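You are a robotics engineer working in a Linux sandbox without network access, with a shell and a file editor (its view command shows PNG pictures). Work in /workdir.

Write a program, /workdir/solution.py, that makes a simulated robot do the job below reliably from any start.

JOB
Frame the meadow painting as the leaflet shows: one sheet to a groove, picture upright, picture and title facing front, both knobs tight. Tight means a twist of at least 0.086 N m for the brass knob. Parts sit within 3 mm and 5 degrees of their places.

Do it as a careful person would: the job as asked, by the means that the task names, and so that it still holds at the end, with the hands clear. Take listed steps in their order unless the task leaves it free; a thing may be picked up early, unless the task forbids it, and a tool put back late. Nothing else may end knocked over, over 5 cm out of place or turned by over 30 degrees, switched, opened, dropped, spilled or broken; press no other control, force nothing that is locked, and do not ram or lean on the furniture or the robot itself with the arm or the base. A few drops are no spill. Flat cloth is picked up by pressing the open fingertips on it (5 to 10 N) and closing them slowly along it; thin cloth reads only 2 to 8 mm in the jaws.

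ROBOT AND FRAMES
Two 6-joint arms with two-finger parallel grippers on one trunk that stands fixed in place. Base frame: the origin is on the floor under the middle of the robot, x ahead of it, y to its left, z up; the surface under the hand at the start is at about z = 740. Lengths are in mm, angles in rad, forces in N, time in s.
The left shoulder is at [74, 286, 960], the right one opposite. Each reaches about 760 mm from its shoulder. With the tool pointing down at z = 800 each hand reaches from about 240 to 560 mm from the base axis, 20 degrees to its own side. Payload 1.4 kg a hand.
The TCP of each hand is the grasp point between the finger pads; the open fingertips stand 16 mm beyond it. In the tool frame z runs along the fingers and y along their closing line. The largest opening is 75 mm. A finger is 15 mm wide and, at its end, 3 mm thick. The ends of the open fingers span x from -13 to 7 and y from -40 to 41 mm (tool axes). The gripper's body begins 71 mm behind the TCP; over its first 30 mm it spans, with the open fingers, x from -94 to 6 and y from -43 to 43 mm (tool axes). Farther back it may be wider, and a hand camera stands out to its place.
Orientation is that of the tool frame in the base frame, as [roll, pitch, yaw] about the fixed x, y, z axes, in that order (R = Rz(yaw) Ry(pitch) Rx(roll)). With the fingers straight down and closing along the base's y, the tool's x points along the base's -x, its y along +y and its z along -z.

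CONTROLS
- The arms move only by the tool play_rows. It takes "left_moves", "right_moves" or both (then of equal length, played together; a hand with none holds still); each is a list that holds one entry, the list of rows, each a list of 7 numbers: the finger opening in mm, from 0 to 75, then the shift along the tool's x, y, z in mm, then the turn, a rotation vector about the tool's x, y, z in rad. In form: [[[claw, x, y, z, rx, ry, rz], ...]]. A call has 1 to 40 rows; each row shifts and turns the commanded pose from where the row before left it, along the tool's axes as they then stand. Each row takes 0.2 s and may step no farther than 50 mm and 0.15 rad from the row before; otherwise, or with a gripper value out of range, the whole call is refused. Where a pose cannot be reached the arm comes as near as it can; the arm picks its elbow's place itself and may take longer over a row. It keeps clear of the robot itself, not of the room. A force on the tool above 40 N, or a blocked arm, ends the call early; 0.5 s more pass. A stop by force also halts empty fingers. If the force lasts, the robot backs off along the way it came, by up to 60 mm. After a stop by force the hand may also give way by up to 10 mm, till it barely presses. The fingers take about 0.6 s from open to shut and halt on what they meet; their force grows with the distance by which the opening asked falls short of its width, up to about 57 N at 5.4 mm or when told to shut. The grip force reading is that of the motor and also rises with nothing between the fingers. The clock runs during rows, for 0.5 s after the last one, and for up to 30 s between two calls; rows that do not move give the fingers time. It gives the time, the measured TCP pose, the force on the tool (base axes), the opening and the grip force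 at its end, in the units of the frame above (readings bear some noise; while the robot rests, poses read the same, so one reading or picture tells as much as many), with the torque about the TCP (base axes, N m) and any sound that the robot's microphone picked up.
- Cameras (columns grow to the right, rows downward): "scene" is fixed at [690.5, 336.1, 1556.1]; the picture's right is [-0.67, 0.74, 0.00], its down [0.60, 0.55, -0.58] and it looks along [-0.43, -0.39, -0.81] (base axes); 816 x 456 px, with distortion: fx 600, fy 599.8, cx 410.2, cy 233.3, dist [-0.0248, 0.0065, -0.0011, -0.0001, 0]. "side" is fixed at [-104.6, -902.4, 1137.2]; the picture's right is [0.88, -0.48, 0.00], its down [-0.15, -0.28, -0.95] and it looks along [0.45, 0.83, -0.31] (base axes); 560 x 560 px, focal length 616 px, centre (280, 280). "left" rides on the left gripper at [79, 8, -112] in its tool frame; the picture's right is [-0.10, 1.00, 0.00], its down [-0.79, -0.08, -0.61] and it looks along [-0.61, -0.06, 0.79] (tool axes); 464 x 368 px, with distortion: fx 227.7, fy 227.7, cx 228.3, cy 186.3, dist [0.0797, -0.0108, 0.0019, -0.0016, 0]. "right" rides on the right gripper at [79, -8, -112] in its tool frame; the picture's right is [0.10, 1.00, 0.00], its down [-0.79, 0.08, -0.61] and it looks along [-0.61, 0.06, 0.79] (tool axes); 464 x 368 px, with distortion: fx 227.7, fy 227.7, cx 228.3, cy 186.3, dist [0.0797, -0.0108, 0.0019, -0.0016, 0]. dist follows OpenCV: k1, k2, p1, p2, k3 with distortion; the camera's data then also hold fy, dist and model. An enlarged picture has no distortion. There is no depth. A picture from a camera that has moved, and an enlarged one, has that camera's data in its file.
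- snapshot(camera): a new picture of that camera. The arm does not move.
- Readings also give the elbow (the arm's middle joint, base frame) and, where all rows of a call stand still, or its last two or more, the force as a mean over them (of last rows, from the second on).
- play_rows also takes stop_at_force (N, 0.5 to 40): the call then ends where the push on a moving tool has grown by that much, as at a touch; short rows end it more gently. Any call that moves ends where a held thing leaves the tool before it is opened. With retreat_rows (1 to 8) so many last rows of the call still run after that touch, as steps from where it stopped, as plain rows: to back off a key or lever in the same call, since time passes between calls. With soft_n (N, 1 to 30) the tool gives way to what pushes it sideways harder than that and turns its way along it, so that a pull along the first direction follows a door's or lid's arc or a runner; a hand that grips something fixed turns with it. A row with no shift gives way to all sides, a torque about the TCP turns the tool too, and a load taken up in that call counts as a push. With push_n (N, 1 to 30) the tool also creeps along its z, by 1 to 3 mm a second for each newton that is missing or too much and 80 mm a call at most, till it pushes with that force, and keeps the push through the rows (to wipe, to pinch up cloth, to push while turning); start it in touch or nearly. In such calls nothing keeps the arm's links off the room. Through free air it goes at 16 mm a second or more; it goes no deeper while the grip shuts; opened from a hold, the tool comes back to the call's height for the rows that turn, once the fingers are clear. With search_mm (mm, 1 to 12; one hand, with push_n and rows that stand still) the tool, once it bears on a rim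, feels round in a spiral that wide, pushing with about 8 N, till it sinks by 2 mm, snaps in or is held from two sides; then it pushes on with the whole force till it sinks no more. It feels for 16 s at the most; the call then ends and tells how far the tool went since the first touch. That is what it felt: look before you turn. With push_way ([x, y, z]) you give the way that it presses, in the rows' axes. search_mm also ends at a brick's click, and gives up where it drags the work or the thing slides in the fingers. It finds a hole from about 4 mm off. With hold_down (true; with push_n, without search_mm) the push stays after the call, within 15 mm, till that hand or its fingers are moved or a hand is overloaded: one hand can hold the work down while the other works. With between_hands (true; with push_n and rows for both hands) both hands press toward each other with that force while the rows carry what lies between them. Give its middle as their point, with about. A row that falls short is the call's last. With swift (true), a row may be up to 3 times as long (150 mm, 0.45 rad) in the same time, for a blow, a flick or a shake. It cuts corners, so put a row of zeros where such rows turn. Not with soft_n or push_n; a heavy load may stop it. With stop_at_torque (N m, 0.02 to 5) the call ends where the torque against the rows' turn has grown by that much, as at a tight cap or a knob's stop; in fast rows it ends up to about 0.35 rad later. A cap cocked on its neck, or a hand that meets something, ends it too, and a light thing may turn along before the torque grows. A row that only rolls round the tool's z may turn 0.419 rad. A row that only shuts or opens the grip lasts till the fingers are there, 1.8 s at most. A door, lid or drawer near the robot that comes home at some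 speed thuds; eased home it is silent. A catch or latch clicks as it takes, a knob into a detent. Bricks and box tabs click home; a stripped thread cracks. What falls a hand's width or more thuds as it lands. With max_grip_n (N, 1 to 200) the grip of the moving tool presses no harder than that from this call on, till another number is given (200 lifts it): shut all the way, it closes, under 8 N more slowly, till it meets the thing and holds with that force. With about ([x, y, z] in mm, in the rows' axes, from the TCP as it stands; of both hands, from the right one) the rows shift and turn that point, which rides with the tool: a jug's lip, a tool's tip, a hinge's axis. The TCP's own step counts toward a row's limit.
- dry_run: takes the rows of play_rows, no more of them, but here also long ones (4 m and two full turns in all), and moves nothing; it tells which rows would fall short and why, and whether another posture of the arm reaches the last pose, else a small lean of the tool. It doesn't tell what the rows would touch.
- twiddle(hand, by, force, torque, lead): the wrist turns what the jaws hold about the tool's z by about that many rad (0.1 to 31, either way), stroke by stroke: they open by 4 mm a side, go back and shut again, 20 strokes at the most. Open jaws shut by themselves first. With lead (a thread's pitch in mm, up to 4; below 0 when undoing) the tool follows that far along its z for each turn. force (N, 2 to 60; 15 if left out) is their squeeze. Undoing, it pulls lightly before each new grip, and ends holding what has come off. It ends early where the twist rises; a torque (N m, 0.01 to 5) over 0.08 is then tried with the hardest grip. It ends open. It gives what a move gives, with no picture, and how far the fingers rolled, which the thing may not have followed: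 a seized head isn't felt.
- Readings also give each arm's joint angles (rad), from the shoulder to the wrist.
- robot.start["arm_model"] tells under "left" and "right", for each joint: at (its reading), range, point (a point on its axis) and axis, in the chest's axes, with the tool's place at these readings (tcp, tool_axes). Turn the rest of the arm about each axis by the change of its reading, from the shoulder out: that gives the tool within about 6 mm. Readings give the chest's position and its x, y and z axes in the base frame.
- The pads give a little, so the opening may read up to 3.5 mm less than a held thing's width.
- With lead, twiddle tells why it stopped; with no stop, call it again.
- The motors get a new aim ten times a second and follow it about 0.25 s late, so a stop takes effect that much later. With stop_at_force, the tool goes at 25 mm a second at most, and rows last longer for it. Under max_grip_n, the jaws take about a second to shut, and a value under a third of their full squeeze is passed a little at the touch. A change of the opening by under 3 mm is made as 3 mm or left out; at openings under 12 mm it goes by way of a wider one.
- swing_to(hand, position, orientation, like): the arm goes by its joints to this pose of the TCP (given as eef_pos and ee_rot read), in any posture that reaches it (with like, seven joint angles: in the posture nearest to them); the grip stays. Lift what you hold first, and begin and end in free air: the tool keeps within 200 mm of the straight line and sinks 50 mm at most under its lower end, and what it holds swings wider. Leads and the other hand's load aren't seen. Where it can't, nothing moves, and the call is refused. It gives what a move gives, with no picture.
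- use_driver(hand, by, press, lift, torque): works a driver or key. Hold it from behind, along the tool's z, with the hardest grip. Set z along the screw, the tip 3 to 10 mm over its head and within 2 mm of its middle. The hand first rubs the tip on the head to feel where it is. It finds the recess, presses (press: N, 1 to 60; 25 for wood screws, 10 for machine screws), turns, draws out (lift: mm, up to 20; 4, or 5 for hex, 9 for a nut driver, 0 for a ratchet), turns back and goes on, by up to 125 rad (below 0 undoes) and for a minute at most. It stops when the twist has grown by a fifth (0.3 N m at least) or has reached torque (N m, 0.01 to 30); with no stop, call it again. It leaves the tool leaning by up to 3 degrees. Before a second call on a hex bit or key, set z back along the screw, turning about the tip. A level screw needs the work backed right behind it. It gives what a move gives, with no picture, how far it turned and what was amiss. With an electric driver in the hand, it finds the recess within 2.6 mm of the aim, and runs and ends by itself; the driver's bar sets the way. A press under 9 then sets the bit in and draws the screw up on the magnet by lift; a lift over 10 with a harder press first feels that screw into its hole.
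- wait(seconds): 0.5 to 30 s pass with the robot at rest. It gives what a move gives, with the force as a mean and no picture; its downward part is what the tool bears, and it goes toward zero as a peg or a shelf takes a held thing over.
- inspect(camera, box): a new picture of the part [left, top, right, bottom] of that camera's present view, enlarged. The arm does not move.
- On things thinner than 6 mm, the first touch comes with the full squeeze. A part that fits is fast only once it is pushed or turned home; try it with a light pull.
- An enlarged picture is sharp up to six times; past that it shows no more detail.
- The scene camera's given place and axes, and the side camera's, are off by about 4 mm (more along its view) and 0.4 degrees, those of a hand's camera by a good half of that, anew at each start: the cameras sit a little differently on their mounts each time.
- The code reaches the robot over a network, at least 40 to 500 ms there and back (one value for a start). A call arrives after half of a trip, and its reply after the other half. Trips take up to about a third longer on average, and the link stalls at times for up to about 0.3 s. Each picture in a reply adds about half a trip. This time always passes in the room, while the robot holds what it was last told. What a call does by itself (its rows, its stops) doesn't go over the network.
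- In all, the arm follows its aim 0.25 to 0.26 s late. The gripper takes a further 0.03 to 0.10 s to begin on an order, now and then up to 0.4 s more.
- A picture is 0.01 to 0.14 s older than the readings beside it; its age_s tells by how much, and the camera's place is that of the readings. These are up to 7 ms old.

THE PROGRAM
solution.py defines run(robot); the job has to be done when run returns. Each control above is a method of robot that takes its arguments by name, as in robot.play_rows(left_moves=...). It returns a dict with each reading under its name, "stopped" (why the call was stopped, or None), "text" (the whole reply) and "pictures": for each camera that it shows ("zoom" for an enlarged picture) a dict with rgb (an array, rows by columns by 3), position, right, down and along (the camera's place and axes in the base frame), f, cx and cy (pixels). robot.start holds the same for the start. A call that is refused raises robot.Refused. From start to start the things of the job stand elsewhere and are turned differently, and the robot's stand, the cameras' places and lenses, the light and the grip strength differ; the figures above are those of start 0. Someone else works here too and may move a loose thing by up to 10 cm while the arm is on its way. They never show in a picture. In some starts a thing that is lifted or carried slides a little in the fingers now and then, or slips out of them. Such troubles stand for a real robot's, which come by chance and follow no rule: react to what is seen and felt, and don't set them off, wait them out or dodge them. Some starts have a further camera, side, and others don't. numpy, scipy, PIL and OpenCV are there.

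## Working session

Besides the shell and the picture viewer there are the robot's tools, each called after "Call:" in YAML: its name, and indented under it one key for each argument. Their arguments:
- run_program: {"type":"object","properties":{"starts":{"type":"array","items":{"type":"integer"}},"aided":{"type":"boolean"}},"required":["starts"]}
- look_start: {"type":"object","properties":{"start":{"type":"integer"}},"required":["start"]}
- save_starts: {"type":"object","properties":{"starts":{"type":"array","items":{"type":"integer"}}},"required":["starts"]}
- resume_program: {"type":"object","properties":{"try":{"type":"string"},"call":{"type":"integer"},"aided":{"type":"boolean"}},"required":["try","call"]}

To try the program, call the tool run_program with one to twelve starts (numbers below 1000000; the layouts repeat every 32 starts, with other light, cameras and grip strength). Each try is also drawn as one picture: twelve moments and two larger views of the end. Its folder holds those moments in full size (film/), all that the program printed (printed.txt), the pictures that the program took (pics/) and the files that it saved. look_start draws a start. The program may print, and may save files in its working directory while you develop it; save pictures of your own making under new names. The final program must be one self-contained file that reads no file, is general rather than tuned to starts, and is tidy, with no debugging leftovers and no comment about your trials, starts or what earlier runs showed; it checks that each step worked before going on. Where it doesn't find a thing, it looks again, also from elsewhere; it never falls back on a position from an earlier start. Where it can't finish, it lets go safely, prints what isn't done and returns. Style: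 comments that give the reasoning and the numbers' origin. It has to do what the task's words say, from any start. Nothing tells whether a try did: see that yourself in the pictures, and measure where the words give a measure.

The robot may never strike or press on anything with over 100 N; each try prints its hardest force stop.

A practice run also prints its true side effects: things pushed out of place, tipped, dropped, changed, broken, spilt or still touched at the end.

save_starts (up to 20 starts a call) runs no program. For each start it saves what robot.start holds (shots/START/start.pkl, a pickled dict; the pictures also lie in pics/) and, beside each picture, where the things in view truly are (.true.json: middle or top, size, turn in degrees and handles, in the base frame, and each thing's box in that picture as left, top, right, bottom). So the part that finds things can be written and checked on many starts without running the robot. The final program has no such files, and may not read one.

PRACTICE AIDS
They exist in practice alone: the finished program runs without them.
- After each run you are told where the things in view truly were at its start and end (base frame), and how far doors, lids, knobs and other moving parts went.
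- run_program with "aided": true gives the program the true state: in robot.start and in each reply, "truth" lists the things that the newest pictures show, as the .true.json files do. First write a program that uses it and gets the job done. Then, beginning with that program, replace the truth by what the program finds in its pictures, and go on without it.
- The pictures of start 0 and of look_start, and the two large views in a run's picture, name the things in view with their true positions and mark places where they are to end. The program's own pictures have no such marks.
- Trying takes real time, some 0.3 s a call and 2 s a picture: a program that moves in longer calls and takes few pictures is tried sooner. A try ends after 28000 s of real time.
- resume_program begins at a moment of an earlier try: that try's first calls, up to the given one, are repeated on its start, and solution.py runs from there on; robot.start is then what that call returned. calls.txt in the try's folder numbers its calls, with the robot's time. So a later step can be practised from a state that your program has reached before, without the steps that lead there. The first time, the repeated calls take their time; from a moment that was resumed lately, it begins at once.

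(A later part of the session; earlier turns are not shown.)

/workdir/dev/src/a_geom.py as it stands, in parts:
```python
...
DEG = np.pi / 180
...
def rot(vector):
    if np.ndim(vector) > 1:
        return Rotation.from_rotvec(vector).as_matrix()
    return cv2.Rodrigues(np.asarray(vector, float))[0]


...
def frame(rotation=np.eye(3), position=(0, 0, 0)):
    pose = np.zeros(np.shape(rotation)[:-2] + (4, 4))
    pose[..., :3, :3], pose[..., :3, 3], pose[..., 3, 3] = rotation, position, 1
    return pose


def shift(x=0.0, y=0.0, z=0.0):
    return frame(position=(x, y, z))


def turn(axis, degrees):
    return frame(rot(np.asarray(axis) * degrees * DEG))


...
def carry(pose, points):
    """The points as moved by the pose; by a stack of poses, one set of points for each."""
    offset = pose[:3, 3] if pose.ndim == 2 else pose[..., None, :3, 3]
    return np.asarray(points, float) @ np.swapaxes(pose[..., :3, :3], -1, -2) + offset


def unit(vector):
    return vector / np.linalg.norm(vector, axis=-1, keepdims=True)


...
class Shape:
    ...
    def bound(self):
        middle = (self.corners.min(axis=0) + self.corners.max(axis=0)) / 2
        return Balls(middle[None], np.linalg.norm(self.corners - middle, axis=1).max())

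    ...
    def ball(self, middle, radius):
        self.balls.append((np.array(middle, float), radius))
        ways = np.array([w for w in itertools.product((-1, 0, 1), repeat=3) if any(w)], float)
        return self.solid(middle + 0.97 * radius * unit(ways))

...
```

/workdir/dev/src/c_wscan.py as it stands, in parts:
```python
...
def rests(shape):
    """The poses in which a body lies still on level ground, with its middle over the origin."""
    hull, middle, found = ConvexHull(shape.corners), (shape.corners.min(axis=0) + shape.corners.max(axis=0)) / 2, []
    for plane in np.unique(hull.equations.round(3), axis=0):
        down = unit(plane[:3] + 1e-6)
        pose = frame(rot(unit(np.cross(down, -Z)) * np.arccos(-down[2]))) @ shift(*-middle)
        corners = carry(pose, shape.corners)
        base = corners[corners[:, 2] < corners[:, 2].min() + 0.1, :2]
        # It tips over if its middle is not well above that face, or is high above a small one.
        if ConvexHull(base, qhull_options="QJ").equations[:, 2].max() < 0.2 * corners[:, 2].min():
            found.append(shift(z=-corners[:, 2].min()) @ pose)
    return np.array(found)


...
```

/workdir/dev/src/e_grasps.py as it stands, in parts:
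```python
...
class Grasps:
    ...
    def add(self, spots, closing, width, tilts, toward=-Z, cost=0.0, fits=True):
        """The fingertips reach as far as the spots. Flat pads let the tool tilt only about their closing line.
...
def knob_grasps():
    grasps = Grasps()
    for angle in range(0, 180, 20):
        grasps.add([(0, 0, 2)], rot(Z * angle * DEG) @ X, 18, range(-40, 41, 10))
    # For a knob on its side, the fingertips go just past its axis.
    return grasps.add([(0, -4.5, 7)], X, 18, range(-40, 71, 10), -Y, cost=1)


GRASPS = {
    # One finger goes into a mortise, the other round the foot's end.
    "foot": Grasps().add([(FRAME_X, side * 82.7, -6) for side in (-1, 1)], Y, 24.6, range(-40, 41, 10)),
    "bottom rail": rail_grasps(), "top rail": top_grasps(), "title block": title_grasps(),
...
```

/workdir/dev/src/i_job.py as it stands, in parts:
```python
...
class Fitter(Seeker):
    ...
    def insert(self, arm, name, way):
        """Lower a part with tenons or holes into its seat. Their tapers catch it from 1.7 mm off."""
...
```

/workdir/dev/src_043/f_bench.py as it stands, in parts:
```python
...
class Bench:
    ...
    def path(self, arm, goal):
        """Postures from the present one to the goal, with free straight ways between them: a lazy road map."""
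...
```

```bash
cd /workdir && cat dev/src/f_bench.py
```

```text
# ---------------------------------------------------------------------------
# What is known of the bench, and planning on it
# ---------------------------------------------------------------------------

BACK_OFF = 32.0  # the hand comes to a part, and leaves it, by this far along its fingers
LIFT = 32.0  # enough to draw any part out of its slot
GOOD = 0.45  # an ease from which on a move has all the room that it needs
BEADS = {name: shape.beads() for name, shape in SHAPES.items()}


class Trouble(Exception):
    """A step did not go as planned."""


class Bench:
    """Each thing's pose is kept in the frame of its holder: the table (None), another thing or a hand."""

    def __init__(self, start):
        self.arms = {hand: Arm(start, hand) for hand in HANDS}
        self.poses, self.holder = {"slab": np.eye(4)}, {"slab": None}
        self.lost = set(SHAPES) - {"slab", *STORED}  # the things that are not yet, or no longer, known to be at their poses
        self.random = np.random.default_rng(0)

    @property
    def margin(self):
        """The distance to keep from everything on the way: enough to pass over a part that lies somewhere unknown."""
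        return 35.0 if self.lost else 12.0

    def known(self):
        """The things that have a pose and are not in a hand."""
        return [name for name in self.holder if self.chain(name)[0] in self.holder]

    def unexplored(self):
        return [name for name in LARGE if name not in self.holder]

    def chain(self, name):
        return [] if name is None else self.chain(self.holder.get(name)) + [name]

    def pose(self, name):
        first, *rest = self.chain(name)
        return (self.arms[first].pose() if first in HANDS else self.poses[first]) @ place(self.poses, rest)

    def put(self, name, pose, holder=None):
        self.poses[name], self.holder[name] = rigid(pose), holder

    def things(self, holder):
        return [name for name in self.holder if self.holder[name] == holder]

    def other(self, arm):
        return self.arms[HANDS[arm.hand == HANDS[0]]]

    # Keeping clear -----------------------------------------------------------

    def tool_balls(self, arm):
        """The balls of the hand and of what it holds."""
        balls = [hand_balls(arm.opening)]
        for name in self.things(arm.hand):
            balls.append(np.c_[carry(self.poses[name], BEADS[name]), np.zeros(len(BEADS[name]))])
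        return np.concatenate(balls)

    def company(self, arm, postures=None):
        """The balls of an arm as it stands and will soon stand, or at these postures, for the other arm to keep off."""
        middles, radii = arm.balls(np.array([arm.joints, *arm.ahead]) if postures is None else postures, self.tool_balls(arm))
        return middles.reshape(-1, 3), np.tile(radii, len(middles))

    def clearance(self, arm, joints, tool_balls, ignore=(), company=None):
        """For each posture, the least distance from the things, from the arm's own links and from the company."""
        if len(joints) > 150:  # in portions, to spare memory
            return np.concatenate([self.clearance(arm, part, tool_balls, ignore, company)
                                   for part in np.array_split(joints, len(joints) // 100 + 1)])
        middles, radii = arm.balls(joints, tool_balls)
        outer, tool = slice(6, None), slice(len(arm.limbs), None)  # the first six balls stay high above the bench
        gaps = [(UNEXPLORED if self.unexplored() else SURROUNDINGS).gap(middles[:, outer]) - radii[outer]]
        for name in self.known():
            if name not in ignore:
                gaps.append(SHAPES[name].gap(carry(inv(self.pose(name)), middles[:, outer])) - radii[outer])
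        gaps += [np.linalg.norm(middles[:, tool] - middles[:, k, None], axis=2) - radii[tool] - radii[k] for k in range(6)]
        if company is not None:
            gaps.append(between(middles, *company) - radii)
        return np.min([gap.min(axis=1) for gap in gaps], axis=0)

    def path(self, arm, goal):
        """Postures from the present one to the goal, with free straight ways between them: a lazy road map."""
        balls, company = self.tool_balls(arm), self.company(self.other(arm))
        ends = np.array([arm.joints, goal])
        tight = self.clearance(arm, ends, balls, company=company)
        if not tight[1] > -1:
            return None

        def free(a, b):
            way = np.linspace(a, b, int(np.linalg.norm((a - b) * LEVERS) / 10) + 3)
            # At its ends the way is closer to things than the margin, and has to draw away from them.
            need = np.minimum((tight - 1.5 + 0.12 * cdist(way * LEVERS, ends * LEVERS)).min(axis=1), margin)
            return all((self.clearance(arm, way[k::3], balls, company=company) > need[k::3]).all() for k in (1, 0, 2))

        # A held part may have slid in the fingers, so a way with room for that is sought first.
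        for count, margin in [(200, 30)] * bool(self.things(arm.hand)) + [(count, self.margin) for count in (150, 400, 1000)]:
            if free(*ends):
                return ends
            nodes = np.r_[ends, self.stops(arm, ends, count)]
            nodes = nodes[np.r_[True, True, self.clearance(arm, nodes[2:], balls, company=company) > margin]]
            # The power makes short, likely free edges cheaper than long ones.
            lengths, known = cdist(nodes * LEVERS, nodes * LEVERS) ** 1.4, set()
            for _ in range(count):
                before = dijkstra(lengths, indices=0, return_predecessors=True)[1]
                if before[1] < 0:
                    break
                route = [1]
                while route[0] != 0:
                    route.insert(0, before[route[0]])
                for a, b in zip(route, route[1:]):
                    if (a, b) not in known and not free(nodes[a], nodes[b]):
                        lengths[a, b] = lengths[b, a] = 0
                        break
                    known.add((a, b))
                else:
                    for k in range(len(route) - 2, 0, -1):
                        if free(nodes[route[k - 1]], nodes[route[k + 1]]):
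                            del route[k]
                    return nodes[route]
        return None

    def stops(self, arm, ends, count):
        """Postures to pass through: some above and beside the ends, some scattered about the line between them."""
        near = frame(np.tile(np.eye(3), (count, 1, 1)), self.random.normal((0, 0, 50), 40, (count, 3)))
        near = arm.solve(near @ arm.pose(ends)[self.random.integers(2, size=count)])
        wide = ends[0] + self.random.random((2 * count, 1)) * (ends[1] - ends[0])
        wide += self.random.normal(0, 0.45, wide.shape) * self.random.random((2 * count, 1))
        stops = np.r_[near[:count // 3], wide]
        return stops[arm.room(stops) > 0.05][:count]

    # Choosing holds ----------------------------------------------------------

    def ease(self, arm, name, way, grasps):
        """How well each grasp does for a part that goes this way: 1 with room to spare, below 0 not at all.

        At the way's last pose the hand also has to come or leave along its fingers.
        """
        steps = [pose @ grasps.tools for pose in way]
        steps += [steps[-1] @ shift(z=-BACK_OFF * part) for part in (0.5, 1)]
        joints = arm.solve(np.concatenate(steps)).reshape(len(steps), -1, 6)
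        ease = np.minimum(arm.room(joints).min(axis=0) / 0.2 - 0.15, 1)
        for width in np.unique(grasps.widths[ease > 0]):
            pick = (ease > 0) & (grasps.widths == width)
            gap = self.clearance(arm, joints[:, pick].reshape(-1, 6), hand_balls(open_width(name, width)), [name])
            # Fingertips come within two or three millimetres of a top or a neighbour in most holds.
            ease[pick] = np.minimum(ease[pick], 0.5 + gap.reshape(len(steps), -1).min(axis=0) / 2)
        return ease

    def taking(self, arm, name, pose=None, grasps=None):
        pose = self.pose(name) if pose is None else pose
        return self.ease(arm, name, [shift(z=LIFT) @ pose, pose], grasps or GRASPS[name])

    def fitting(self, arm, name, grasps=None):
        """Ease of each grasp (columns) for putting the part in its place by each of its ways (rows)."""
        grasps = grasps or GRASPS[name]
        return np.array([np.where(grasps.fits, self.ease(arm, name, self.pose("foot") @ way, grasps), -1) for way in ways(name)])

    def stroke(self, name):
        """The longest clockwise turn of a knob on its stud: its length in degrees, the arm, the grasp at its start."""
        best, seat = (0, None, None), self.pose("foot") @ SEATS[name]
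        for arm, hold in itertools.product(self.arms.values(), STROKE_HOLDS):
            turned = Grasps(frame(rot(np.arange(0, -360, -10)[:, None] * DEG * Z)) @ hold.tools, *np.tile([hold.widths, [0], [1]], 36))
            free = self.ease(arm, name, [shift(z=THREAD) @ seat, shift(z=1.5) @ seat], turned) > 0.3
            joints = arm.solve(seat @ turned.tools)
            linked = free & np.roll(free, -1) & (np.abs(joints - np.roll(joints, -1, axis=0)).max(axis=1) < 0.5)
            runs = [np.argmin(np.r_[np.roll(linked, -k), False]) for k in range(36)]
            # The holds come with the most upright first; past half a turn, a longer stroke is no reason to lean more.
            best = max(best, (min(10 * max(runs), 180), arm, turned[np.argmax(runs)]), key=lambda plan: plan[0])
        return best

    def best_hold(self, name, pose=None):
        """Ease, arm and grasp with which one hand takes the part and puts it in its place."""
        return self.choose(GRASPS[name], {arm: np.minimum(self.taking(arm, name, pose), self.fitting(arm, name).max(axis=0))
                                          for arm in self.arms.values()})

    def choose(self, grasps, eases):
        arm = max(eases, key=lambda arm: merit(eases[arm], grasps).max())
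        best = merit(eases[arm], grasps).argmax()
        return eases[arm][best], arm, grasps[best]

    def meeting(self, name, giver, holds, eases, relay=False):
        """Plan a hand-over from one of these holds: its ease, the hold, the other hand's grasp, the part's pose.

        In a relay the other hand only keeps the part till the first one takes it back with a better grasp.
        """
        taker, grasps, best = self.other(giver), (RELAYS if relay else GRASPS)[name], (-1, None, None, None)
        fitting = np.full(len(grasps.tools), self.fitting(giver, name).max()) if relay else self.fitting(taker, name).max(axis=0)
        # The best pairs are much alike; some chance in the order brings different ones to the fore.
        pairs = np.add.outer(merit(eases, holds), merit(fitting, grasps))
        pairs += self.random.normal(0, 0.04, pairs.shape)
        order = zip(*np.unravel_index(np.argsort(-pairs, axis=None), pairs.shape))
        gap = 4 if self.holder[name] in HANDS else 8  # till the part is in the hand, its hold may still come out otherwise
        apart_enough = ((a, b) for a, b in order if min(eases[a], fitting[b]) > 0 and hands_gap(name, holds[a], grasps[b]) > gap)
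        for a, b in itertools.islice(apart_enough, 30):
            if min(eases[a], fitting[b]) > best[0]:
                ease, pose = self.mid_air(name, giver, holds[a], grasps[b])
                best = max(best, (min(ease, eases[a], fitting[b]), holds[a], grasps[b], pose), key=lambda plan: plan[0])
            if best[0] > GOOD:
                break
        return best

    def mid_air(self, name, giver, hold, grasp, count=2000):
        """Ease and pose of a place for the part, between the arms and above the things, where both holds are in reach."""
        taker, middle = self.other(giver), (hold.tools[0, :3, 3] + grasp.tools[0, :3, 3]) / 2
        low, high = (270, -130, 960), (450, 130, 1130)
        turns, spots = Rotation.random(count, random_state=self.random).as_matrix(), self.random.uniform(low, high, (count, 3))
        for scatter in (0.25, 0.12, None):
            poses = frame(turns, spots - turns @ middle)
            joints = [np.array([arm.solve(poses @ held.tools[0] @ shift(z=-back)) for back in (0, BACK_OFF)])
                      for arm, held in ((giver, hold), (taker, grasp))]
            room = np.minimum(giver.room(joints[0]), taker.room(joints[1])).min(axis=0)
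            if scatter is None or np.sort(room)[-15] > 0.2:
                break
            best = np.repeat(np.argsort(-room)[:40], count // 40)
            turns = rot(self.random.normal(0, scatter, (count, 3))) @ turns[best]
            spots = np.clip(spots[best] + self.random.normal(0, 150 * scatter, (count, 3)), low, high)
        beads = np.c_[carry(inv(hold.tools[0]), BEADS[name]), np.zeros(len(BEADS[name]))]
        wide = [hand_balls(open_width(name, held.widths[0])) for held in (hold, grasp)]
        for k in np.argsort(-room)[np.arange(25) ** 2 // 3 + np.arange(25)]:
            if room[k] < 0.05:
                break
            limbs, radii = giver.balls(joints[0][:1, k], wide[0][:0])
            theirs, sizes = taker.balls(joints[1][:1, k], wide[1][:0])
            gaps = [self.clearance(giver, joints[0][:, k], np.r_[wide[0], beads], [name], (theirs[0], sizes)),
                    self.clearance(taker, joints[1][:, k], wide[1], [name], (limbs[0], radii))]
            if np.min(gaps) > 20:
                return room[k] / 0.2 - 0.15, poses[k]
        return -1, None

    def stopover(self, name, arm, holds, eases):
        """Plan to stand the part somewhere so that it can be taken anew: ease, the hold, the part's pose."""
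        known = [carry(self.pose(base), SHAPES[base].corners)[:, :2] for base in ("foot", "board", "rack")]
        # Only the table round these three is known to be there.
        rim, best, later = ConvexHull(np.concatenate(known)).equations, (-1, None, None), self.finished(name)
        spots = self.random.uniform(self.pose("foot")[:2, 3] - 400, self.pose("foot")[:2, 3] + 400, (1200, 2))
        spots = [(x, y, TABLE_Z) for x, y in spots[(spots @ rim[:, :2].T + rim[:, 2]).max(axis=1) < 35]]
        spots += [tuple(spot) for spot in carry(self.pose("board"), BOARD_SPOTS)] * 10
        for spot, stand in zip(self.random.permutation(spots), itertools.cycle(stands(name))):
            pose = level(*spot, self.random.uniform(-180, 180)) @ stand
            beads = carry(shift(z=12) @ pose, BEADS[name])
            if min(SHAPES[thing].gap(carry(inv(self.pose(thing)), beads)).min() for thing in self.known() if thing != name) < 10:
                continue
            setting = np.minimum(eases, self.taking(arm, name, pose, holds))
            pick = merit(setting, holds).argmax()
            if setting[pick] > max(best[0], 0):
                best = max(best, (min(setting[pick], later.best_hold(name, pose)[0]), holds[pick], pose), key=lambda plan: plan[0])
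                if best[0] > GOOD:
                    break
        return best

    def finished(self, name):
        """The bench as it will be when it is this part's turn."""
        later = copy.copy(self)
        later.poses, later.holder = dict(self.poses), dict(self.holder)
        for part in itertools.takewhile(name.__ne__, SEATS):
            later.put(part, SEATS[part], "foot")
        return later

    def changes(self, name, relay=True):
        """The planners for a change of grip, plainest first, each with the ease from which on it is not needed."""
        found = [(self.meeting, GOOD)] * (name not in SMALL) + [(self.stopover, GOOD)] * (name not in TALL)
        return found + [(functools.partial(self.meeting, relay=True), GOOD * (name in TALL))] * (relay and name in RELAYS)

    def first_hold(self, name):
        """Ease, arm and grasp to take a part with: straight to its place if that is easy, else by way of a change of grip."""
        plans = [self.best_hold(name)]
        taking = {arm: self.taking(arm, name) for arm in self.arms.values()}
        for change, enough in self.changes(name):
            for arm in sorted(taking, key=lambda arm: -taking[arm].max()):
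                if max(plan[0] for plan in plans) < enough and taking[arm].max() > 0:
                    ease, hold = change(name, arm, GRASPS[name], taking[arm])[:2]
                    # A change of grip is a risk of its own.
                    plans.append((ease - 0.15 * (ease < GOOD), arm, hold))
        return max(plans, key=lambda plan: plan[0])

    # Choosing where to look from ---------------------------------------------

    def lookouts(self, arm, target, distances, count=5000):
        """Free postures, with the camera's pose, at which the target shows above the fingers in the picture."""
        draw = self.random.uniform
        up, around = np.arcsin(draw(0.3, 1, count)), draw(0, 2 * np.pi, count)
        sight = -np.c_[np.cos(up) * np.cos(around), np.cos(up) * np.sin(around), np.sin(up)]
        ray = unit(np.c_[draw(-0.3, 0.3, count), draw(-0.45, -0.25, count), np.ones(count)])
        onto = unit(np.cross(ray, sight)) * np.arccos((ray * sight).sum(axis=1))[:, None]
        eyes = target - sight * draw(*distances, (count, 1))
        cameras = frame(rot(sight * draw(-np.pi, np.pi, (count, 1))) @ rot(onto), eyes)
        joints = arm.solve(cameras @ inv(arm.camera()))
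        keep = arm.room(joints) > 0.08
        gaps = self.clearance(arm, joints[keep], self.tool_balls(arm), company=self.company(self.other(arm)))
        keep[keep] = gaps > self.margin + 8
        return joints[keep], cameras[keep]


def between(points, middles, radii):
    """Distance of each point from the nearest of these balls."""
    gaps = np.full(points.shape[:-1], np.inf)
    for size in np.unique(np.ceil(radii / 3)):
        pick = np.ceil(radii / 3) == size
        gaps = np.minimum(gaps, cKDTree(middles[pick]).query(points, distance_upper_bound=200)[0] - radii[pick].max())
    return gaps


def merit(eases, grasps):
    return np.minimum(eases, 0.7) - 0.12 * grasps.costs - 10 * (eases <= 0)


def hands_gap(name, hold, grasp):
    """Distance between two hands on one part, also while one of them comes or leaves with its fingers open."""
    balls = [hand_balls(open_width(name, held.widths[0])) for held in (hold, grasp)]
    gaps = []
    for backs in ((0, 0), (0, BACK_OFF), (BACK_OFF, 0)):
        a, b = (carry(held.tools[0] @ shift(z=-back), its[:, :3]) for held, back, its in zip((hold, grasp), backs, balls))
        gaps.append((cdist(a, b) - balls[0][:, 3:] - balls[1][:, 3]).min())
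        if gaps[-1] < 0:
            break
    return min(gaps)
```

```bash
cd /workdir && cat dev/src/g_worker.py; cat dev/t_k2.py dev/drop.py dev/drop1.py dev/mk.sh
```

```text
# ---------------------------------------------------------------------------
# Moving and looking
# ---------------------------------------------------------------------------

RAW_HAND, RAW_FIXED = spread(9, 3), spread(8, 0.5)  # the cameras' errors at the start, the arms' own offset included
HAND_DOUBT = spread(1.1, 0.2)  # twice what the fitted flaws typically leave of a hand's error
FIXED_DOUBT = spread((2, 2, 3), 0.1)  # and what is left of a fixed camera's, once it is set right
DOWN = turn(Y, 180)
PARKED = {"left": shift(235, 400, 1015) @ DOWN, "right": shift(235, -430, 1015) @ DOWN}


def lying(mm, degrees):
    """The doubt about a thing that stands on the table."""
    return spread((mm, mm, 0), (0, 0, degrees))


class Worker(Bench):
    """The bench together with the robot that works on it."""

    def __init__(self, robot):
        super().__init__(robot.start)
        self.robot, self.reply = robot, robot.start
        self.lenses = {camera: Lens(data) for camera, data in robot.start["pictures"].items()}
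        self.fixed = [camera for camera in self.lenses if camera not in HANDS]
        self.grasp = {}  # with which each part was last taken
        self.failures = 0  # of the present step

    def note(self, reply):
        self.reply = reply
        for hand, arm in self.arms.items():
            arm.joints, arm.opening = arm.inverse(arm.reading(reply))[0], round(reply[hand + "_gripper_width"])

    def play(self, arm, aims, **limits):
        """Command these poses, a row each."""
        for first in range(0, len(aims), 40):
            rows, reached = [], arm.aim
            for aim in aims[first:first + 40]:
                # The robot rounds a row to 0.1 mm and 0.01 degrees; counting on from that keeps it from adding up.
                step = untwist(inv(reached) @ aim)
                rows.append([float(arm.claw), *step[:3].round(1).tolist(), *((step[3:] / DEG).round(2) * DEG).tolist()])
                reached = reached @ twist(np.array(rows[-1][1:]))
            self.note(self.robot.play_rows(**{arm.hand + "_moves": [rows]}, **limits))
            arm.aim = reached
            stopped = self.reply["stopped"] or apart(arm.aim, arm.reading(self.reply))[0] > 30 and "it fell short"
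            if stopped:
                arm.aim, arm.goal, arm.trim = arm.reading(self.reply), arm.joints, np.zeros(3)
            for each in self.arms.values():
                for name in self.things(each.hand):
                    if each.claw == 0 and not self.grips(each, self.grasp[name]):
                        self.put(name, shift(*self.pose(name)[:2, 3], TABLE_Z) @ rests(SHAPES[name])[0])
                        self.lost.add(name)
                        raise Trouble(f"the {name} slipped out of the {each.hand} hand")
            if stopped:
                raise Trouble(f"the {arm.hand} hand was stopped: {stopped}")

    def grips(self, arm, grasp):
        """Whether the opening suits this grasp. The pads give by up to 3.5 mm, on a sheet by 1 mm."""
        return max(grasp.widths[0] - 4.5, 0.5) < self.reply[arm.hand + "_gripper_width"] < grasp.widths[0] + 2.5

    def follow(self, arm, postures, stride=32.0, rest=2):
        """Go through the postures in rows of `stride` mm at most, and of 0.13 rad, which is near the limit.

        The arm creeps on by up to a millimetre after a move, so the readings only hold after some rows of rest.
        """
        way = [arm.inverse(arm.aim)[0]]
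        for posture in postures:
            fine = arm.forward(np.linspace(way[-1], posture, 9))
            steps = untwist(inv(fine[:-1]) @ fine[1:]) * 8
            rows = max(np.linalg.norm(steps[:, :3], axis=1).max() / stride,
                       np.linalg.norm(steps[:, 3:], axis=1).max() / min(0.13, stride / 100))
            way += list(np.linspace(way[-1], posture, int(rows) + 2)[1:])
        self.play(arm, arm.forward(np.array(way[1:] + way[-1:] * rest)))

    def glide(self, arm, *poses, stride=10.0, strain=0.0, rest=2):
        """Take the tool along straight lines through these true poses, with the joints commanded on by the strain."""
        way = [arm.pose(arm.goal)]
        for pose in poses:
            far, angle = apart(way[-1], pose)
            count = int(max(far / stride, angle / 7.2)) + 1
            way += [blend(way[-1], pose, (k + 1) / count) for k in range(count)]
        postures = arm.solve(shift(*arm.trim) @ np.array(way[1:]))
        if arm.room(postures).min() < -0.02:
            raise Trouble(f"the {arm.hand} hand cannot reach there")
        arm.goal = arm.solve(poses[-1])[0]
        self.follow(arm, postures + strain, 1.5 * stride, rest)
        for pose in poses:
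            loop = [k for k, old in enumerate(arm.trail) if max(apart(old, pose)) < 2]
            arm.trail = arm.trail[:loop[0] + 1] if loop else arm.trail + [pose]

    def retreat(self, arm):
        """Back out by the way that the hand came in."""
        if arm.claw == 0 and arm.opening > 0 and not self.things(arm.hand):
            self.set_claw(arm, min(arm.opening + 8, 75))
        trail, arm.trail, arm.ahead, arm.goal, arm.trim = arm.trail[::-1], [], [], arm.joints, np.zeros(3)
        self.glide(arm, arm.pose(), *trail, stride=5)

    def settle(self, arm, pose, tolerance, point=(0, 0, 0), run_up=(), rounds=5):
        """Glide to the pose and trim the command till the readings put that point of the tool where it belongs.

        Friction holds the joints back by up to 2 mm against the way they go, so a run-up in the direction of the
        move that follows makes the trim hold good for that move.
        """
        miss = np.zeros(3)
        for _ in range(rounds):
            # The joints stick and slip by about a millimetre, so the whole miss would overshoot.
            arm.trim = np.clip(arm.trim + 0.7 * miss, -10, 10)
            self.glide(arm, *run_up, pose, stride=4)
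            miss = carry(pose, point) - carry(arm.pose(), point)
            if np.linalg.norm(miss * (1, 1, 0.5)) < tolerance:  # height matters least
                return
            if np.linalg.norm(miss + arm.trim) > 13:
                raise Trouble(f"something is in the way of the {arm.hand} hand")

    def relax(self, arm):
        """Command the hand to where it is, so that it no longer presses."""
        arm.trim = np.zeros(3)
        self.glide(arm, arm.pose(), stride=4)

    def go(self, arm, posture):
        """Go to a posture round all things, if there is a way."""
        route = self.path(arm, posture)
        if route is not None:
            arm.slack, arm.trim, arm.goal, arm.trail, arm.ahead = np.eye(4), np.zeros(3), posture, [], []
            # The arm trails its command and would cut corners, so it rests for a row at each.
            self.follow(arm, np.repeat(route[1:], 2, axis=0))
            arm.trail = [arm.pose(posture)]
        return route is not None

    def park(self, arm):
        home = arm.inverse(PARKED[arm.hand])[0]
        return np.abs(home - arm.joints).max() < 0.05 or self.go(arm, home)

    def travel(self, arm, posture):
        """Go to a posture. The other hand is sent home if it is in the way."""
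        if not (self.go(arm, posture) or (self.park(self.other(arm)) and self.go(arm, posture))):
            raise Trouble(f"no free way for the {arm.hand} hand")

    def make_way(self, arm, tools):
        """Send the other hand home if it is near any of these poses of the tool."""
        other = self.other(arm)
        postures = arm.solve(np.array(tools))
        if arm.room(postures).min() < 0:
            raise Trouble(f"the {arm.hand} hand cannot reach there")
        middles, radii = self.company(arm, postures)
        if (between(middles, *self.company(other)) - radii).min() < 25:
            self.park(other)

    def set_claw(self, arm, opening, **limits):
        arm.claw = opening
        self.play(arm, [arm.aim, arm.aim], **limits)

    # Looking -----------------------------------------------------------------

    def lens(self, camera):
        arm = self.arms.get(camera)
        return self.lenses[camera].at(arm.pose() @ arm.camera()) if arm else self.lenses[camera]

    def picture(self, camera, focus=None):
        """A new picture with its true pose, enlarged on the points of the focus if they fill little of it."""
        lens = self.lens(camera)
        pixels = np.array([(0, 0), lens.size]) if focus is None else lens.pixels(carry(inv(lens.pose), focus))
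        low, high = np.clip(pixels.min(axis=0) - 8, 0, lens.size), np.clip(pixels.max(axis=0) + 8, 0, lens.size)
        # Past four times, the edges are wider than the fit's reach.
        half = lens.size * np.clip(((high - low) / lens.size).max(), 0.25, 1) / 2
        middle = np.clip((low + high) / 2, half, lens.size - half)
        if half[0] < 0.42 * lens.size[0]:
            box = [int(edge) for edge in (*(middle - half), *(middle + half))]
            picture = Picture(self.robot.inspect(camera=camera, box=box)["pictures"]["zoom"])
        else:
            picture = Picture(self.robot.snapshot(camera=camera)["pictures"][camera])
        picture.pose = lens.pose
        return picture

    def links(self, name):
        """The chain of a thing or a hand for a view. An arm may slip between views, so each keeps its present pose."""
        chain = self.chain(name)
        return [self.arms[chain[0]].pose(), *chain] if chain[0] in HANDS else chain

    def view(self, camera, lens, names, eye=None):
        """The view of these things through a lens. Unless its chain is given, a hand's camera rides on the hand."""
        eye = eye or ([*self.links(camera), self.arms[camera].camera()] if camera in HANDS else [lens.pose, camera])
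        held = [name for hand in HANDS for name in self.things(hand)]
        screens = [(SHAPES[name], self.links(name)) for name in self.known() + held if name not in names]
        for hand, arm in self.arms.items():
            if hand == camera:
                screens.append((hand_shape(arm.opening), eye + [inv(arm.camera())]))
            else:
                middles, radii = arm.balls(arm.joints[None], hand_balls(arm.opening)[-6:])
                screens.append((Balls(middles[0], radii), []))
                screens.append((hand_shape(arm.opening), self.links(hand) if self.things(hand) else [arm.pose()]))
        return View(lens, eye, {name: (SHAPES[name], self.links(name)) for name in names}, screens)

    def all_poses(self):
        """The poses that the chains name; for a hand, that is its error."""
        return {**self.poses, **dict.fromkeys(HANDS, np.eye(4))}

    def attempt(self, views, doubts):
        """A fit that is yet to be solved, in which the views' cameras are in doubt as well."""
        eyes = {link: FIXED_DOUBT if link in self.fixed else HAND_DOUBT
                for view in views for link in view.camera if isinstance(link, str)}
        return Fit({**dict.fromkeys(eyes, np.eye(4)), **self.all_poses()}, {**eyes, **doubts}, views)

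    def match(self, views, doubts):
        """Fit the views' bodies, of which the first is the one that matters most."""
        name, *around = views[0].bodies
        fit = self.attempt(views, doubts).solve(name)
        if fit.support(name) > 0.72 and not fit.misses(*around):
            return fit
        # Things slip and get pushed, so they are also sought farther off; that needs clearly better evidence.
        wider = Fit(fit.prior, {thing: (5 if thing == name else 3.5) * doubt for thing, doubt in fit.free.items()}, views)
        return wider if wider.solve(name).score() > fit.score() + 8 else fit

    def believe(self, fit):
        """Take over the fitted poses, unless the first body, or the others as a whole, are not there."""
        first, *others = fit.bodies
        # A wooden part that has turned or slid along itself still shows half of its edges; so does one in bad light.
        missing = [first] * fit.misses(first, share=0.45 if self.failures % 2 or first in FAINT else 0.62)
        missing += others[:fit.misses(*others)]
        if missing:
            self.lost.update(missing)
            raise Trouble(f"the {missing[-1]} is not where it should be")
        for name in fit.free:
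            if name in HANDS:
                arm = self.arms[name]
                arm.slack = rigid(arm.pose() @ fit[name] @ inv(arm.pose()) @ arm.slack)
            elif name in self.poses:
                self.poses[name] = fit[name]

    def look(self, cameras, doubts, focus=None, beside=()):
        """Correct the doubted things' poses by those cameras that show the first of them, or else by the fixed ones."""
        names = [name for name in dict.fromkeys([*doubts, *beside]) if name in SHAPES]

        def shows(camera):
            view = self.view(camera, self.lens(camera), names[:1], [self.lens(camera).pose])
            view.trace(self.all_poses(), 2)
            return len(view.seen) >= 15

        cameras = list(filter(shows, cameras)) or list(filter(shows, self.fixed))
        if cameras:
            self.believe(self.match([self.view(camera, self.picture(camera, focus), names) for camera in cameras], doubts))

    def watch(self, arm, target, cost, limit=np.inf):
        """Take the arm's camera to look at the target from where the cost, a function of its lens, is low."""
        joints, cameras = self.lookouts(arm, target, (170, 400))
        efforts = np.linalg.norm((joints - arm.joints) * LEVERS, axis=1) / 4000
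        efforts += np.linalg.norm(target - cameras[:, :3, 3], axis=1) / 400
        pick = np.argsort(efforts + self.random.random(len(efforts)))[:90]
        costs = {k: cost(self.lenses[arm.hand].at(cameras[k])) for k in pick}
        best = sorted((k for k in pick if costs[k] < limit), key=lambda k: costs[k] + efforts[k])
        return any(self.go(arm, joints[k]) for k in best[:5])

    # Finding the arms' flaws -------------------------------------------------

    def survey(self, views=9):
        """Look at the three large things from postures that differ as much as they can, and fit the flaws to that."""
        bases, sightings = ("foot", "board", "rack"), []
        for arm in self.arms.values():
            self.park(self.other(arm))
            choice = np.concatenate([self.lookouts(arm, self.pose(base)[:3, 3], (210, 380))[0] for base in bases])
            been = [arm.joints]
            while len(been) <= views and len(choice):
                novelty = cdist(choice, been).min(axis=1)
                # The first looks stay close to home, while little is known.
                pick = novelty.argmin() if len(been) == 1 else np.argsort(-novelty)[len(choice) // (4 * len(been))]
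                posture, choice = choice[pick], np.delete(choice, pick, axis=0)
                if not self.go(arm, posture):
                    continue
                been.append(posture)
                sightings += self.sight(arm, bases, RAW_HAND / (1 if sum(s[0] is arm for s in sightings) < 6 else 3))
                self.fit_flaws(bases, sightings)
        return all(sum(s[0] is arm for s in sightings) >= 6 for arm in self.arms.values())

    def family(self, base):
        """A thing and the parts on it that show firm edges; the sheets lean in their slots."""
        return [base] + [name for name in self.things(base) if name not in SHEETS]

    def sight(self, arm, bases, doubt):
        """For each large thing in a new picture: arm, joints, its name, the camera's pose from it, and that pose's weight."""
        picture, sightings = self.picture(arm.hand), []
        view = self.view(arm.hand, picture, [name for base in bases for name in self.family(base)])
        whole = Fit(self.all_poses(), {arm.hand: doubt, **dict.fromkeys(bases, lying(2, 0.7))}, [view]).solve()
        for base in bases:
            views = [self.view(arm.hand, picture, self.family(base))]
            fit = Fit(whole.poses(), {arm.hand: spread(5, 1.5)}, views).refine(views, self.family(base))
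            if sum(fit.count.values()) > 45 and fit.support(base) > 0.4:
                covariance = fit.root(arm.hand) @ fit.root(arm.hand).T + spread(0.3, 0.07) ** 2
                sightings.append((arm, arm.joints, base, inv(fit[base]) @ arm.pose() @ fit[arm.hand] @ arm.camera(),
                                  np.linalg.inv(np.linalg.cholesky(covariance))))
        return sightings

    def fit_flaws(self, bases, sightings):
        """Least squares on both arms' flaws and the places of the large things."""
        if not sightings:
            return
        size, loose = FLAWS.size, lying(8, 3)[:, [0, 1, 5]]

        def unpack(z):
            flaws = {hand: FLAWS + FLAW_SPREAD * z[k * size:(k + 1) * size].reshape(FLAWS.shape) for k, hand in enumerate(HANDS)}
            return flaws, {base: self.poses[base] @ twist(loose @ part) for base, part in zip(bases, z[2 * size:].reshape(-1, 3))}

        def misses(z):
            (flaws, poses), found = unpack(z), [z]
            for hand, arm in self.arms.items():
                mine = [s[1:] for s in sightings if s[0] is arm]
                if mine:
                    joints, names, cameras, weights = zip(*mine)
                    seen = np.array([poses[name] for name in names]) @ np.array(cameras) @ inv(arm.eye @ twist(flaws[hand][4]))
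                    miss = np.einsum("nij,nj->ni", weights, untwist(inv(seen) @ arm.model(np.array(joints), flaws[hand])))
                    # A wrong sighting, or one of a thing that was moved, loses its say.
                    found.append((miss / (1 + (miss ** 2).sum(axis=1, keepdims=True) / 15) ** 0.35).ravel())
            return np.concatenate(found)

        known = [np.divide(arm.flaws - FLAWS, FLAW_SPREAD, out=np.zeros_like(FLAWS), where=FLAW_SPREAD > 0) for arm in self.arms.values()]
        flaws, poses = unpack(least_squares(misses, np.r_[np.ravel(known), np.zeros(3 * len(bases))], max_nfev=12).x)
        self.poses.update(poses)
        for hand, arm in self.arms.items():
            arm.flaws = flaws[hand]
exec(open('dev/off.py').read())
print(len(rests(SHAPES[KNOBS[0]])),sorted({round(lean(p)) for p in rests(SHAPES[KNOBS[0]])}))
for s,k,t in((33,17,90),(33,32,90),(36,20,111),(39,22,90),(43,25,113),(46,12,113),(47,11,90),(47,31,113)):
    W,views,doubts,now=load_look('044',s,k);name=KNOBS[0];W.lost.add(name);fit=W.identify(name,W.pose(name),views);W.put(name,fit[name]);W.lost.clear()
    for n in POSTS+['top rail','bottom rail']: W.put(n,SEATS[n],'foot')
    for n in SHEETS: W.put(n,SEATS[n],'foot')
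    t0=time.time();tk=[W.taking(a,name).max() for a in W.arms.values()]
    print(s,k,f'{fit.count[name]}/{fit.support(name):.2f} lean{lean(fit[name]):.0f}/{t} x{fit[name][2,0]:.2f}',np.round(tk,2),f'direct{W.best_hold(name)[0]:.2f} first{W.first_hold(name)[0]:.2f} {time.time()-t0:.0f}s')
# practice: let chosen parts fall on their way by opening the fingers
_DROP=[];_RNG=np.random.default_rng(0);_play=Worker.play
def _play2(W,arm,aims,**k):
    held=W.things(arm.hand)
    if _DROP and held==_DROP[:1] and sys._getframe(2).f_code.co_name=='go' and len(aims)>8:
        _DROP.pop(0);n=int(_RNG.integers(2,7));R=W.robot;key=arm.hand+'_moves'
        class Once:
            def play_rows(s,**m):
                rows=m[key][0][:n+2]
                for r in rows[n:]: r[0]=75.
                R.play_rows(**{key:[rows]});log('DROP',held[0],n,f'c{_LOG[2]}')
                return {**R.play_rows(**{key:[[[0.]*7]*4]}),'stopped':'dev'}
        W.robot=Once()
        try: _play(W,arm,aims,**k)
        finally: W.robot=R
    else: _play(W,arm,aims,**k)
Worker.play=_play2
def _setup(R):
    global _RNG
    seed=int(abs(R.start['left_eef_pos'][0])*10);_RNG=np.random.default_rng(seed)
    if seed%2: R.start={**R.start,'pictures':{c:p for c,p in R.start['pictures'].items() if c!='side'}}
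    log('cams',*R.start['pictures'])
# practice: let chosen parts fall on their way by opening the fingers
_DROP=[];_RNG=np.random.default_rng(0);_play=Worker.play
def _play2(W,arm,aims,**k):
    held=W.things(arm.hand)
    if _DROP and held==_DROP[:1] and sys._getframe(2).f_code.co_name=='go' and len(aims)>8:
        _DROP.pop(0);n=int(_RNG.integers(2,7));R=W.robot;key=arm.hand+'_moves'
        class Once:
            def play_rows(s,**m):
                rows=m[key][0][:n+2]
                for r in rows[n:]: r[0]=75.
                R.play_rows(**{key:[rows]});log('DROP',held[0],n,f'c{_LOG[2]}')
                return {**R.play_rows(**{key:[[[0.]*7]*4]}),'stopped':'dev'}
        W.robot=Once()
        try: _play(W,arm,aims,**k)
        finally: W.robot=R
    else: _play(W,arm,aims,**k)
Worker.play=_play2
def _setup(R):
    global _RNG
    seed=int(abs(R.start['left_eef_pos'][0])*10);_RNG=np.random.default_rng(seed)
    if seed%2: R.start={**R.start,'pictures':{c:p for c,p in R.start['pictures'].items() if c!='side'}}
    log('cams',*R.start['pictures'])
def _carry(W,name):
    if not _DROP: return
    save_state(W,name)
    if W.holder[name] not in HANDS:
        ease,arm,grasp=W.first_hold(name)
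        if ease<=0: raise Trouble(f'there is no way to take the {name}')
        log('  ease',float(ease),'cost',float(grasp.costs[0]));W.take(arm,name,grasp)
    arm=W.arms[W.holder[name]];W.park(W.other(arm));J,C=W.lookouts(arm,W.pose('foot')[:3,3],(170,300))
    for k in np.argsort(np.linalg.norm((J-arm.joints)*LEVERS,axis=1))[len(J)//8:][:6]:
        if W.go(arm,J[k]): pass
def dev_main(R):
    _setup(R);W=Fitter(R);W.explore();W.persist(W.draw_foot);names=[POSTS[0],'top rail',KNOBS[0],'title block','bottom rail',POSTS[1]]
    names=list(_RNG.permutation(names));bad=set()
    for name in [str(n) for n in names*2]:
        if name in bad: continue
        _DROP[:]=[name]
        try: W.persist(_carry,W,name,tries=3)
        except Trouble as e:
            log('GAVEUP',name,*W.lost);bad|=W.lost|{name};W.lost.clear()
            for a in W.arms.values(): W.finish(a)
#!/bin/bash
# mk.sh [runX|-] [RUN:START:CALL ...]   (several states may be embedded; the matching one is used)
cd /workdir; r=$1; shift; [ "$r" = "-" ] && r=
cat dev/src/[a-z]_*.py dev/dv.py dev/hooks.py ${r:+dev/$r.py} > solution.py
[ -n "$1" ] && python -c "
import base64,zlib,sys,glob
def f(a):
    r,s,c=a.split(':');return base64.b64encode(zlib.compress(open(sorted(glob.glob(f'runs/*{r}*start{s}/state_{c}.pkl')+glob.glob(f'runs/*{r}*start{s}_*/state_{c}.pkl'))[-1],'rb').read()))
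print('STATE='+repr([f(a) for a in sys.argv[1:]]))" "$@" >> solution.py
python -m py_compile solution.py
```

```bash
cd /workdir && . dev/env && python - <<'E'
import sys
sys.path.insert(0,'dev');from sub import sub
sub('c_wscan.py','''    hull, middle, found = ConvexHull(shape.corners), (shape.corners.min(axis=0) + shape.corners.max(axis=0)) / 2, []
    for plane in np.unique(hull.equations.round(3), axis=0):
        down = unit(plane[:3] + 1e-6)
        pose = frame(rot(unit(np.cross(down, -Z)) * np.arccos(-down[2]))) @ shift(*-middle)
        corners = carry(pose, shape.corners)
        base = corners[corners[:, 2] < corners[:, 2].min() + 0.1, :2]
        # It tips over if its middle is not well above that face, or is high above a small one.
        if ConvexHull(base, qhull_options="QJ").equations[:, 2].max() < 0.2 * corners[:, 2].min():
            found.append(shift(z=-corners[:, 2].min()) @ pose)
    return np.array(found)
''','''    def steady(pose):
        """It tips over if its middle is not well above the lowest face, or is high above a small one."""
        corners = carry(pose, shape.corners)
        base = corners[corners[:, 2] < corners[:, 2].min() + 0.1, :2]
        return ConvexHull(base, qhull_options="QJ").equations[:, 2].max() < 0.2 * corners[:, 2].min()

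    centred = shift(*-shape.bound.middles[0])
    if shape.balls:
        # A knob stands, lies on its collar, or lies on both its collar and its ball.
        poses = [turn(X, angle) @ centred for angle in (0, 90, 113)]
    else:
        downs = unit(np.unique(ConvexHull(shape.corners).equations.round(3), axis=0)[:, :3] + 1e-6)
        poses = filter(steady, frame(rot(unit(np.cross(downs, -Z)) * np.arccos(-downs[:, 2:]))) @ centred)
    return np.array([shift(z=-carry(pose, shape.corners)[:, 2].min()) @ pose for pose in poses])
''')
E
cat dev/off.py | head -30; timeout 550 python dev/t_k2.py
```

```text
# offline harness: exec(open('dev/off.py').read())
import glob,os
os.environ['OPENBLAS_NUM_THREADS']=os.environ['OMP_NUM_THREADS']='1'
for _f in sorted(glob.glob('/workdir/dev/src/[a-z]_*.py'))+['/workdir/dev/dv.py']: exec(compile(open(_f).read(),_f,'exec'))
class Fake:
    class Refused(Exception): pass
    def __init__(s,n):
        s.start=pickle.load(open(f'/workdir/shots/{n}/start.pkl','rb'));s.W=None;s.calls=0;s.rows=0
    def play_rows(s,left_moves=None,right_moves=None,**k):
        r={'stopped':None};s.calls+=1
        for h,m in(('left',left_moves),('right',right_moves)):
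            a=s.W.arms[h];T=a.aim;w=a.claw
            for row in (m[0] if m else []):
                assert np.linalg.norm(row[1:4])<=50 and np.linalg.norm(row[4:])<=0.15,row
                s.rows+=1;T=T@twist(np.array(row[1:]))
            r.update({h+'_eef_pos':T[:3,3],h+'_ee_rot':Rotation.from_matrix(T[:3,:3]).as_euler('xyz'),h+'_gripper_width':w,h+'_contact_force':[0,0,0],h+'_ft_torque':[0,0,0],h+'_grip_force':0})
        return r
def rundir(r,s): return sorted(glob.glob(f'/workdir/runs/*{r}_start{s}'))[-1]
def load_look(r,s,k):
    """-> W, views, doubts, truth"""
    d,doubts,pics,now=pickle.load(open(f'{rundir(r,s)}/L{k:03d}.pkl','rb'));W=set_state(d,None);views=[]
    keep={h:(a.joints,a.slack) for h,a in W.arms.items()}
    for p in pics:
        T=p['pose'];P=Picture(dict(rgb=cv2.imdecode(p['png'],1),f=p['f'],cx=p['middle'][0]+.5,cy=p['middle'][1]+.5,position=T[:3,3],right=T[:3,0],down=T[:3,1],along=T[:3,2]))
        cam,names,eye,arms=p['how']
        for h,(j,sl) in arms.items(): W.arms[h].joints,W.arms[h].slack=j,sl
        views.append(W.view(cam,P,names,eye));views[-1].how=p["how"]
    for h,(j,sl) in keep.items(): W.arms[h].joints,W.arms[h].slack=j,sl
    return W,views,doubts,now
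LEAF={2:(153,10,-12),3:(115,-27,-19),5:(140,52,3),9:(151,4,10),16:(147,14,3)}
3 [0, 90, 113]
33 17 60/0.75 lean90/90 x0.00 [1. 1.] direct1.00 first1.00 1s
33 32 35/0.62 lean91/90 x-0.00 [-0.24 -4.89] direct-0.36 first-0.36 1s
36 20 51/0.80 lean110/111 x0.01 [-0.14 -0.11] direct-0.11 first-0.11 1s
39 22 41/0.72 lean115/90 x0.00 [-0.06 -0.03] direct-0.03 first-0.03 1s
43 25 52/0.75 lean113/113 x-0.00 [-0.2  -0.61] direct-0.20 first-0.20 1s
46 12 61/0.86 lean112/113 x0.00 [1. 1.] direct0.69 first0.69 1s
47 11 68/0.82 lean90/90 x-0.00 [-0.  1.] direct1.00 first1.00 1s
47 31 47/0.76 lean112/113 x-0.03 [-5.15 -0.08] direct-0.19 first-0.19 1s
```

```bash
cd /workdir && . dev/env && python - <<'E'
import sys
sys.path.insert(0,'dev');from sub import sub
sub('e_grasps.py','''    return grasps.add([(0, -4.5, 7)], X, 18, range(-40, 71, 10), -Y, cost=1)
''','''    grasps.add([(0, -4.5, 7)], X, 18, range(-40, 71, 10), -Y, cost=1)
    # If it has rolled up to something, there may only be room at its ends.
    for askew in (np.eye(3), rot(-23 * DEG * X)):
        grasps.add([(0, 0, 10.8) - 2 * askew @ Y], askew @ Z, 22, range(-45, 46, 15), askew @ -Y, cost=3, fits=False)
    return grasps
''')
E
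timeout 550 python dev/t_k2.py
```

```text
3 [0, 90, 113]
33 17 60/0.75 lean90/90 x0.00 [1. 1.] direct1.00 first1.00 1s
33 32 35/0.62 lean91/90 x-0.00 [-0.24 -0.22] direct-0.36 first-0.36 1s
36 20 51/0.80 lean110/111 x0.01 [-0.1  -0.11] direct-0.11 first-0.11 1s
39 22 41/0.72 lean115/90 x0.00 [1. 1.] direct-0.03 first-0.03 17s
43 25 52/0.75 lean113/113 x-0.00 [-0.2  -0.03] direct-0.20 first-0.20 1s
46 12 61/0.86 lean112/113 x0.00 [1. 1.] direct0.69 first0.69 1s
47 11 68/0.82 lean90/90 x-0.00 [-0.  1.] direct1.00 first1.00 1s
47 31 47/0.76 lean112/113 x-0.03 [-5.15 -0.08] direct-0.19 first-0.19 1s
```

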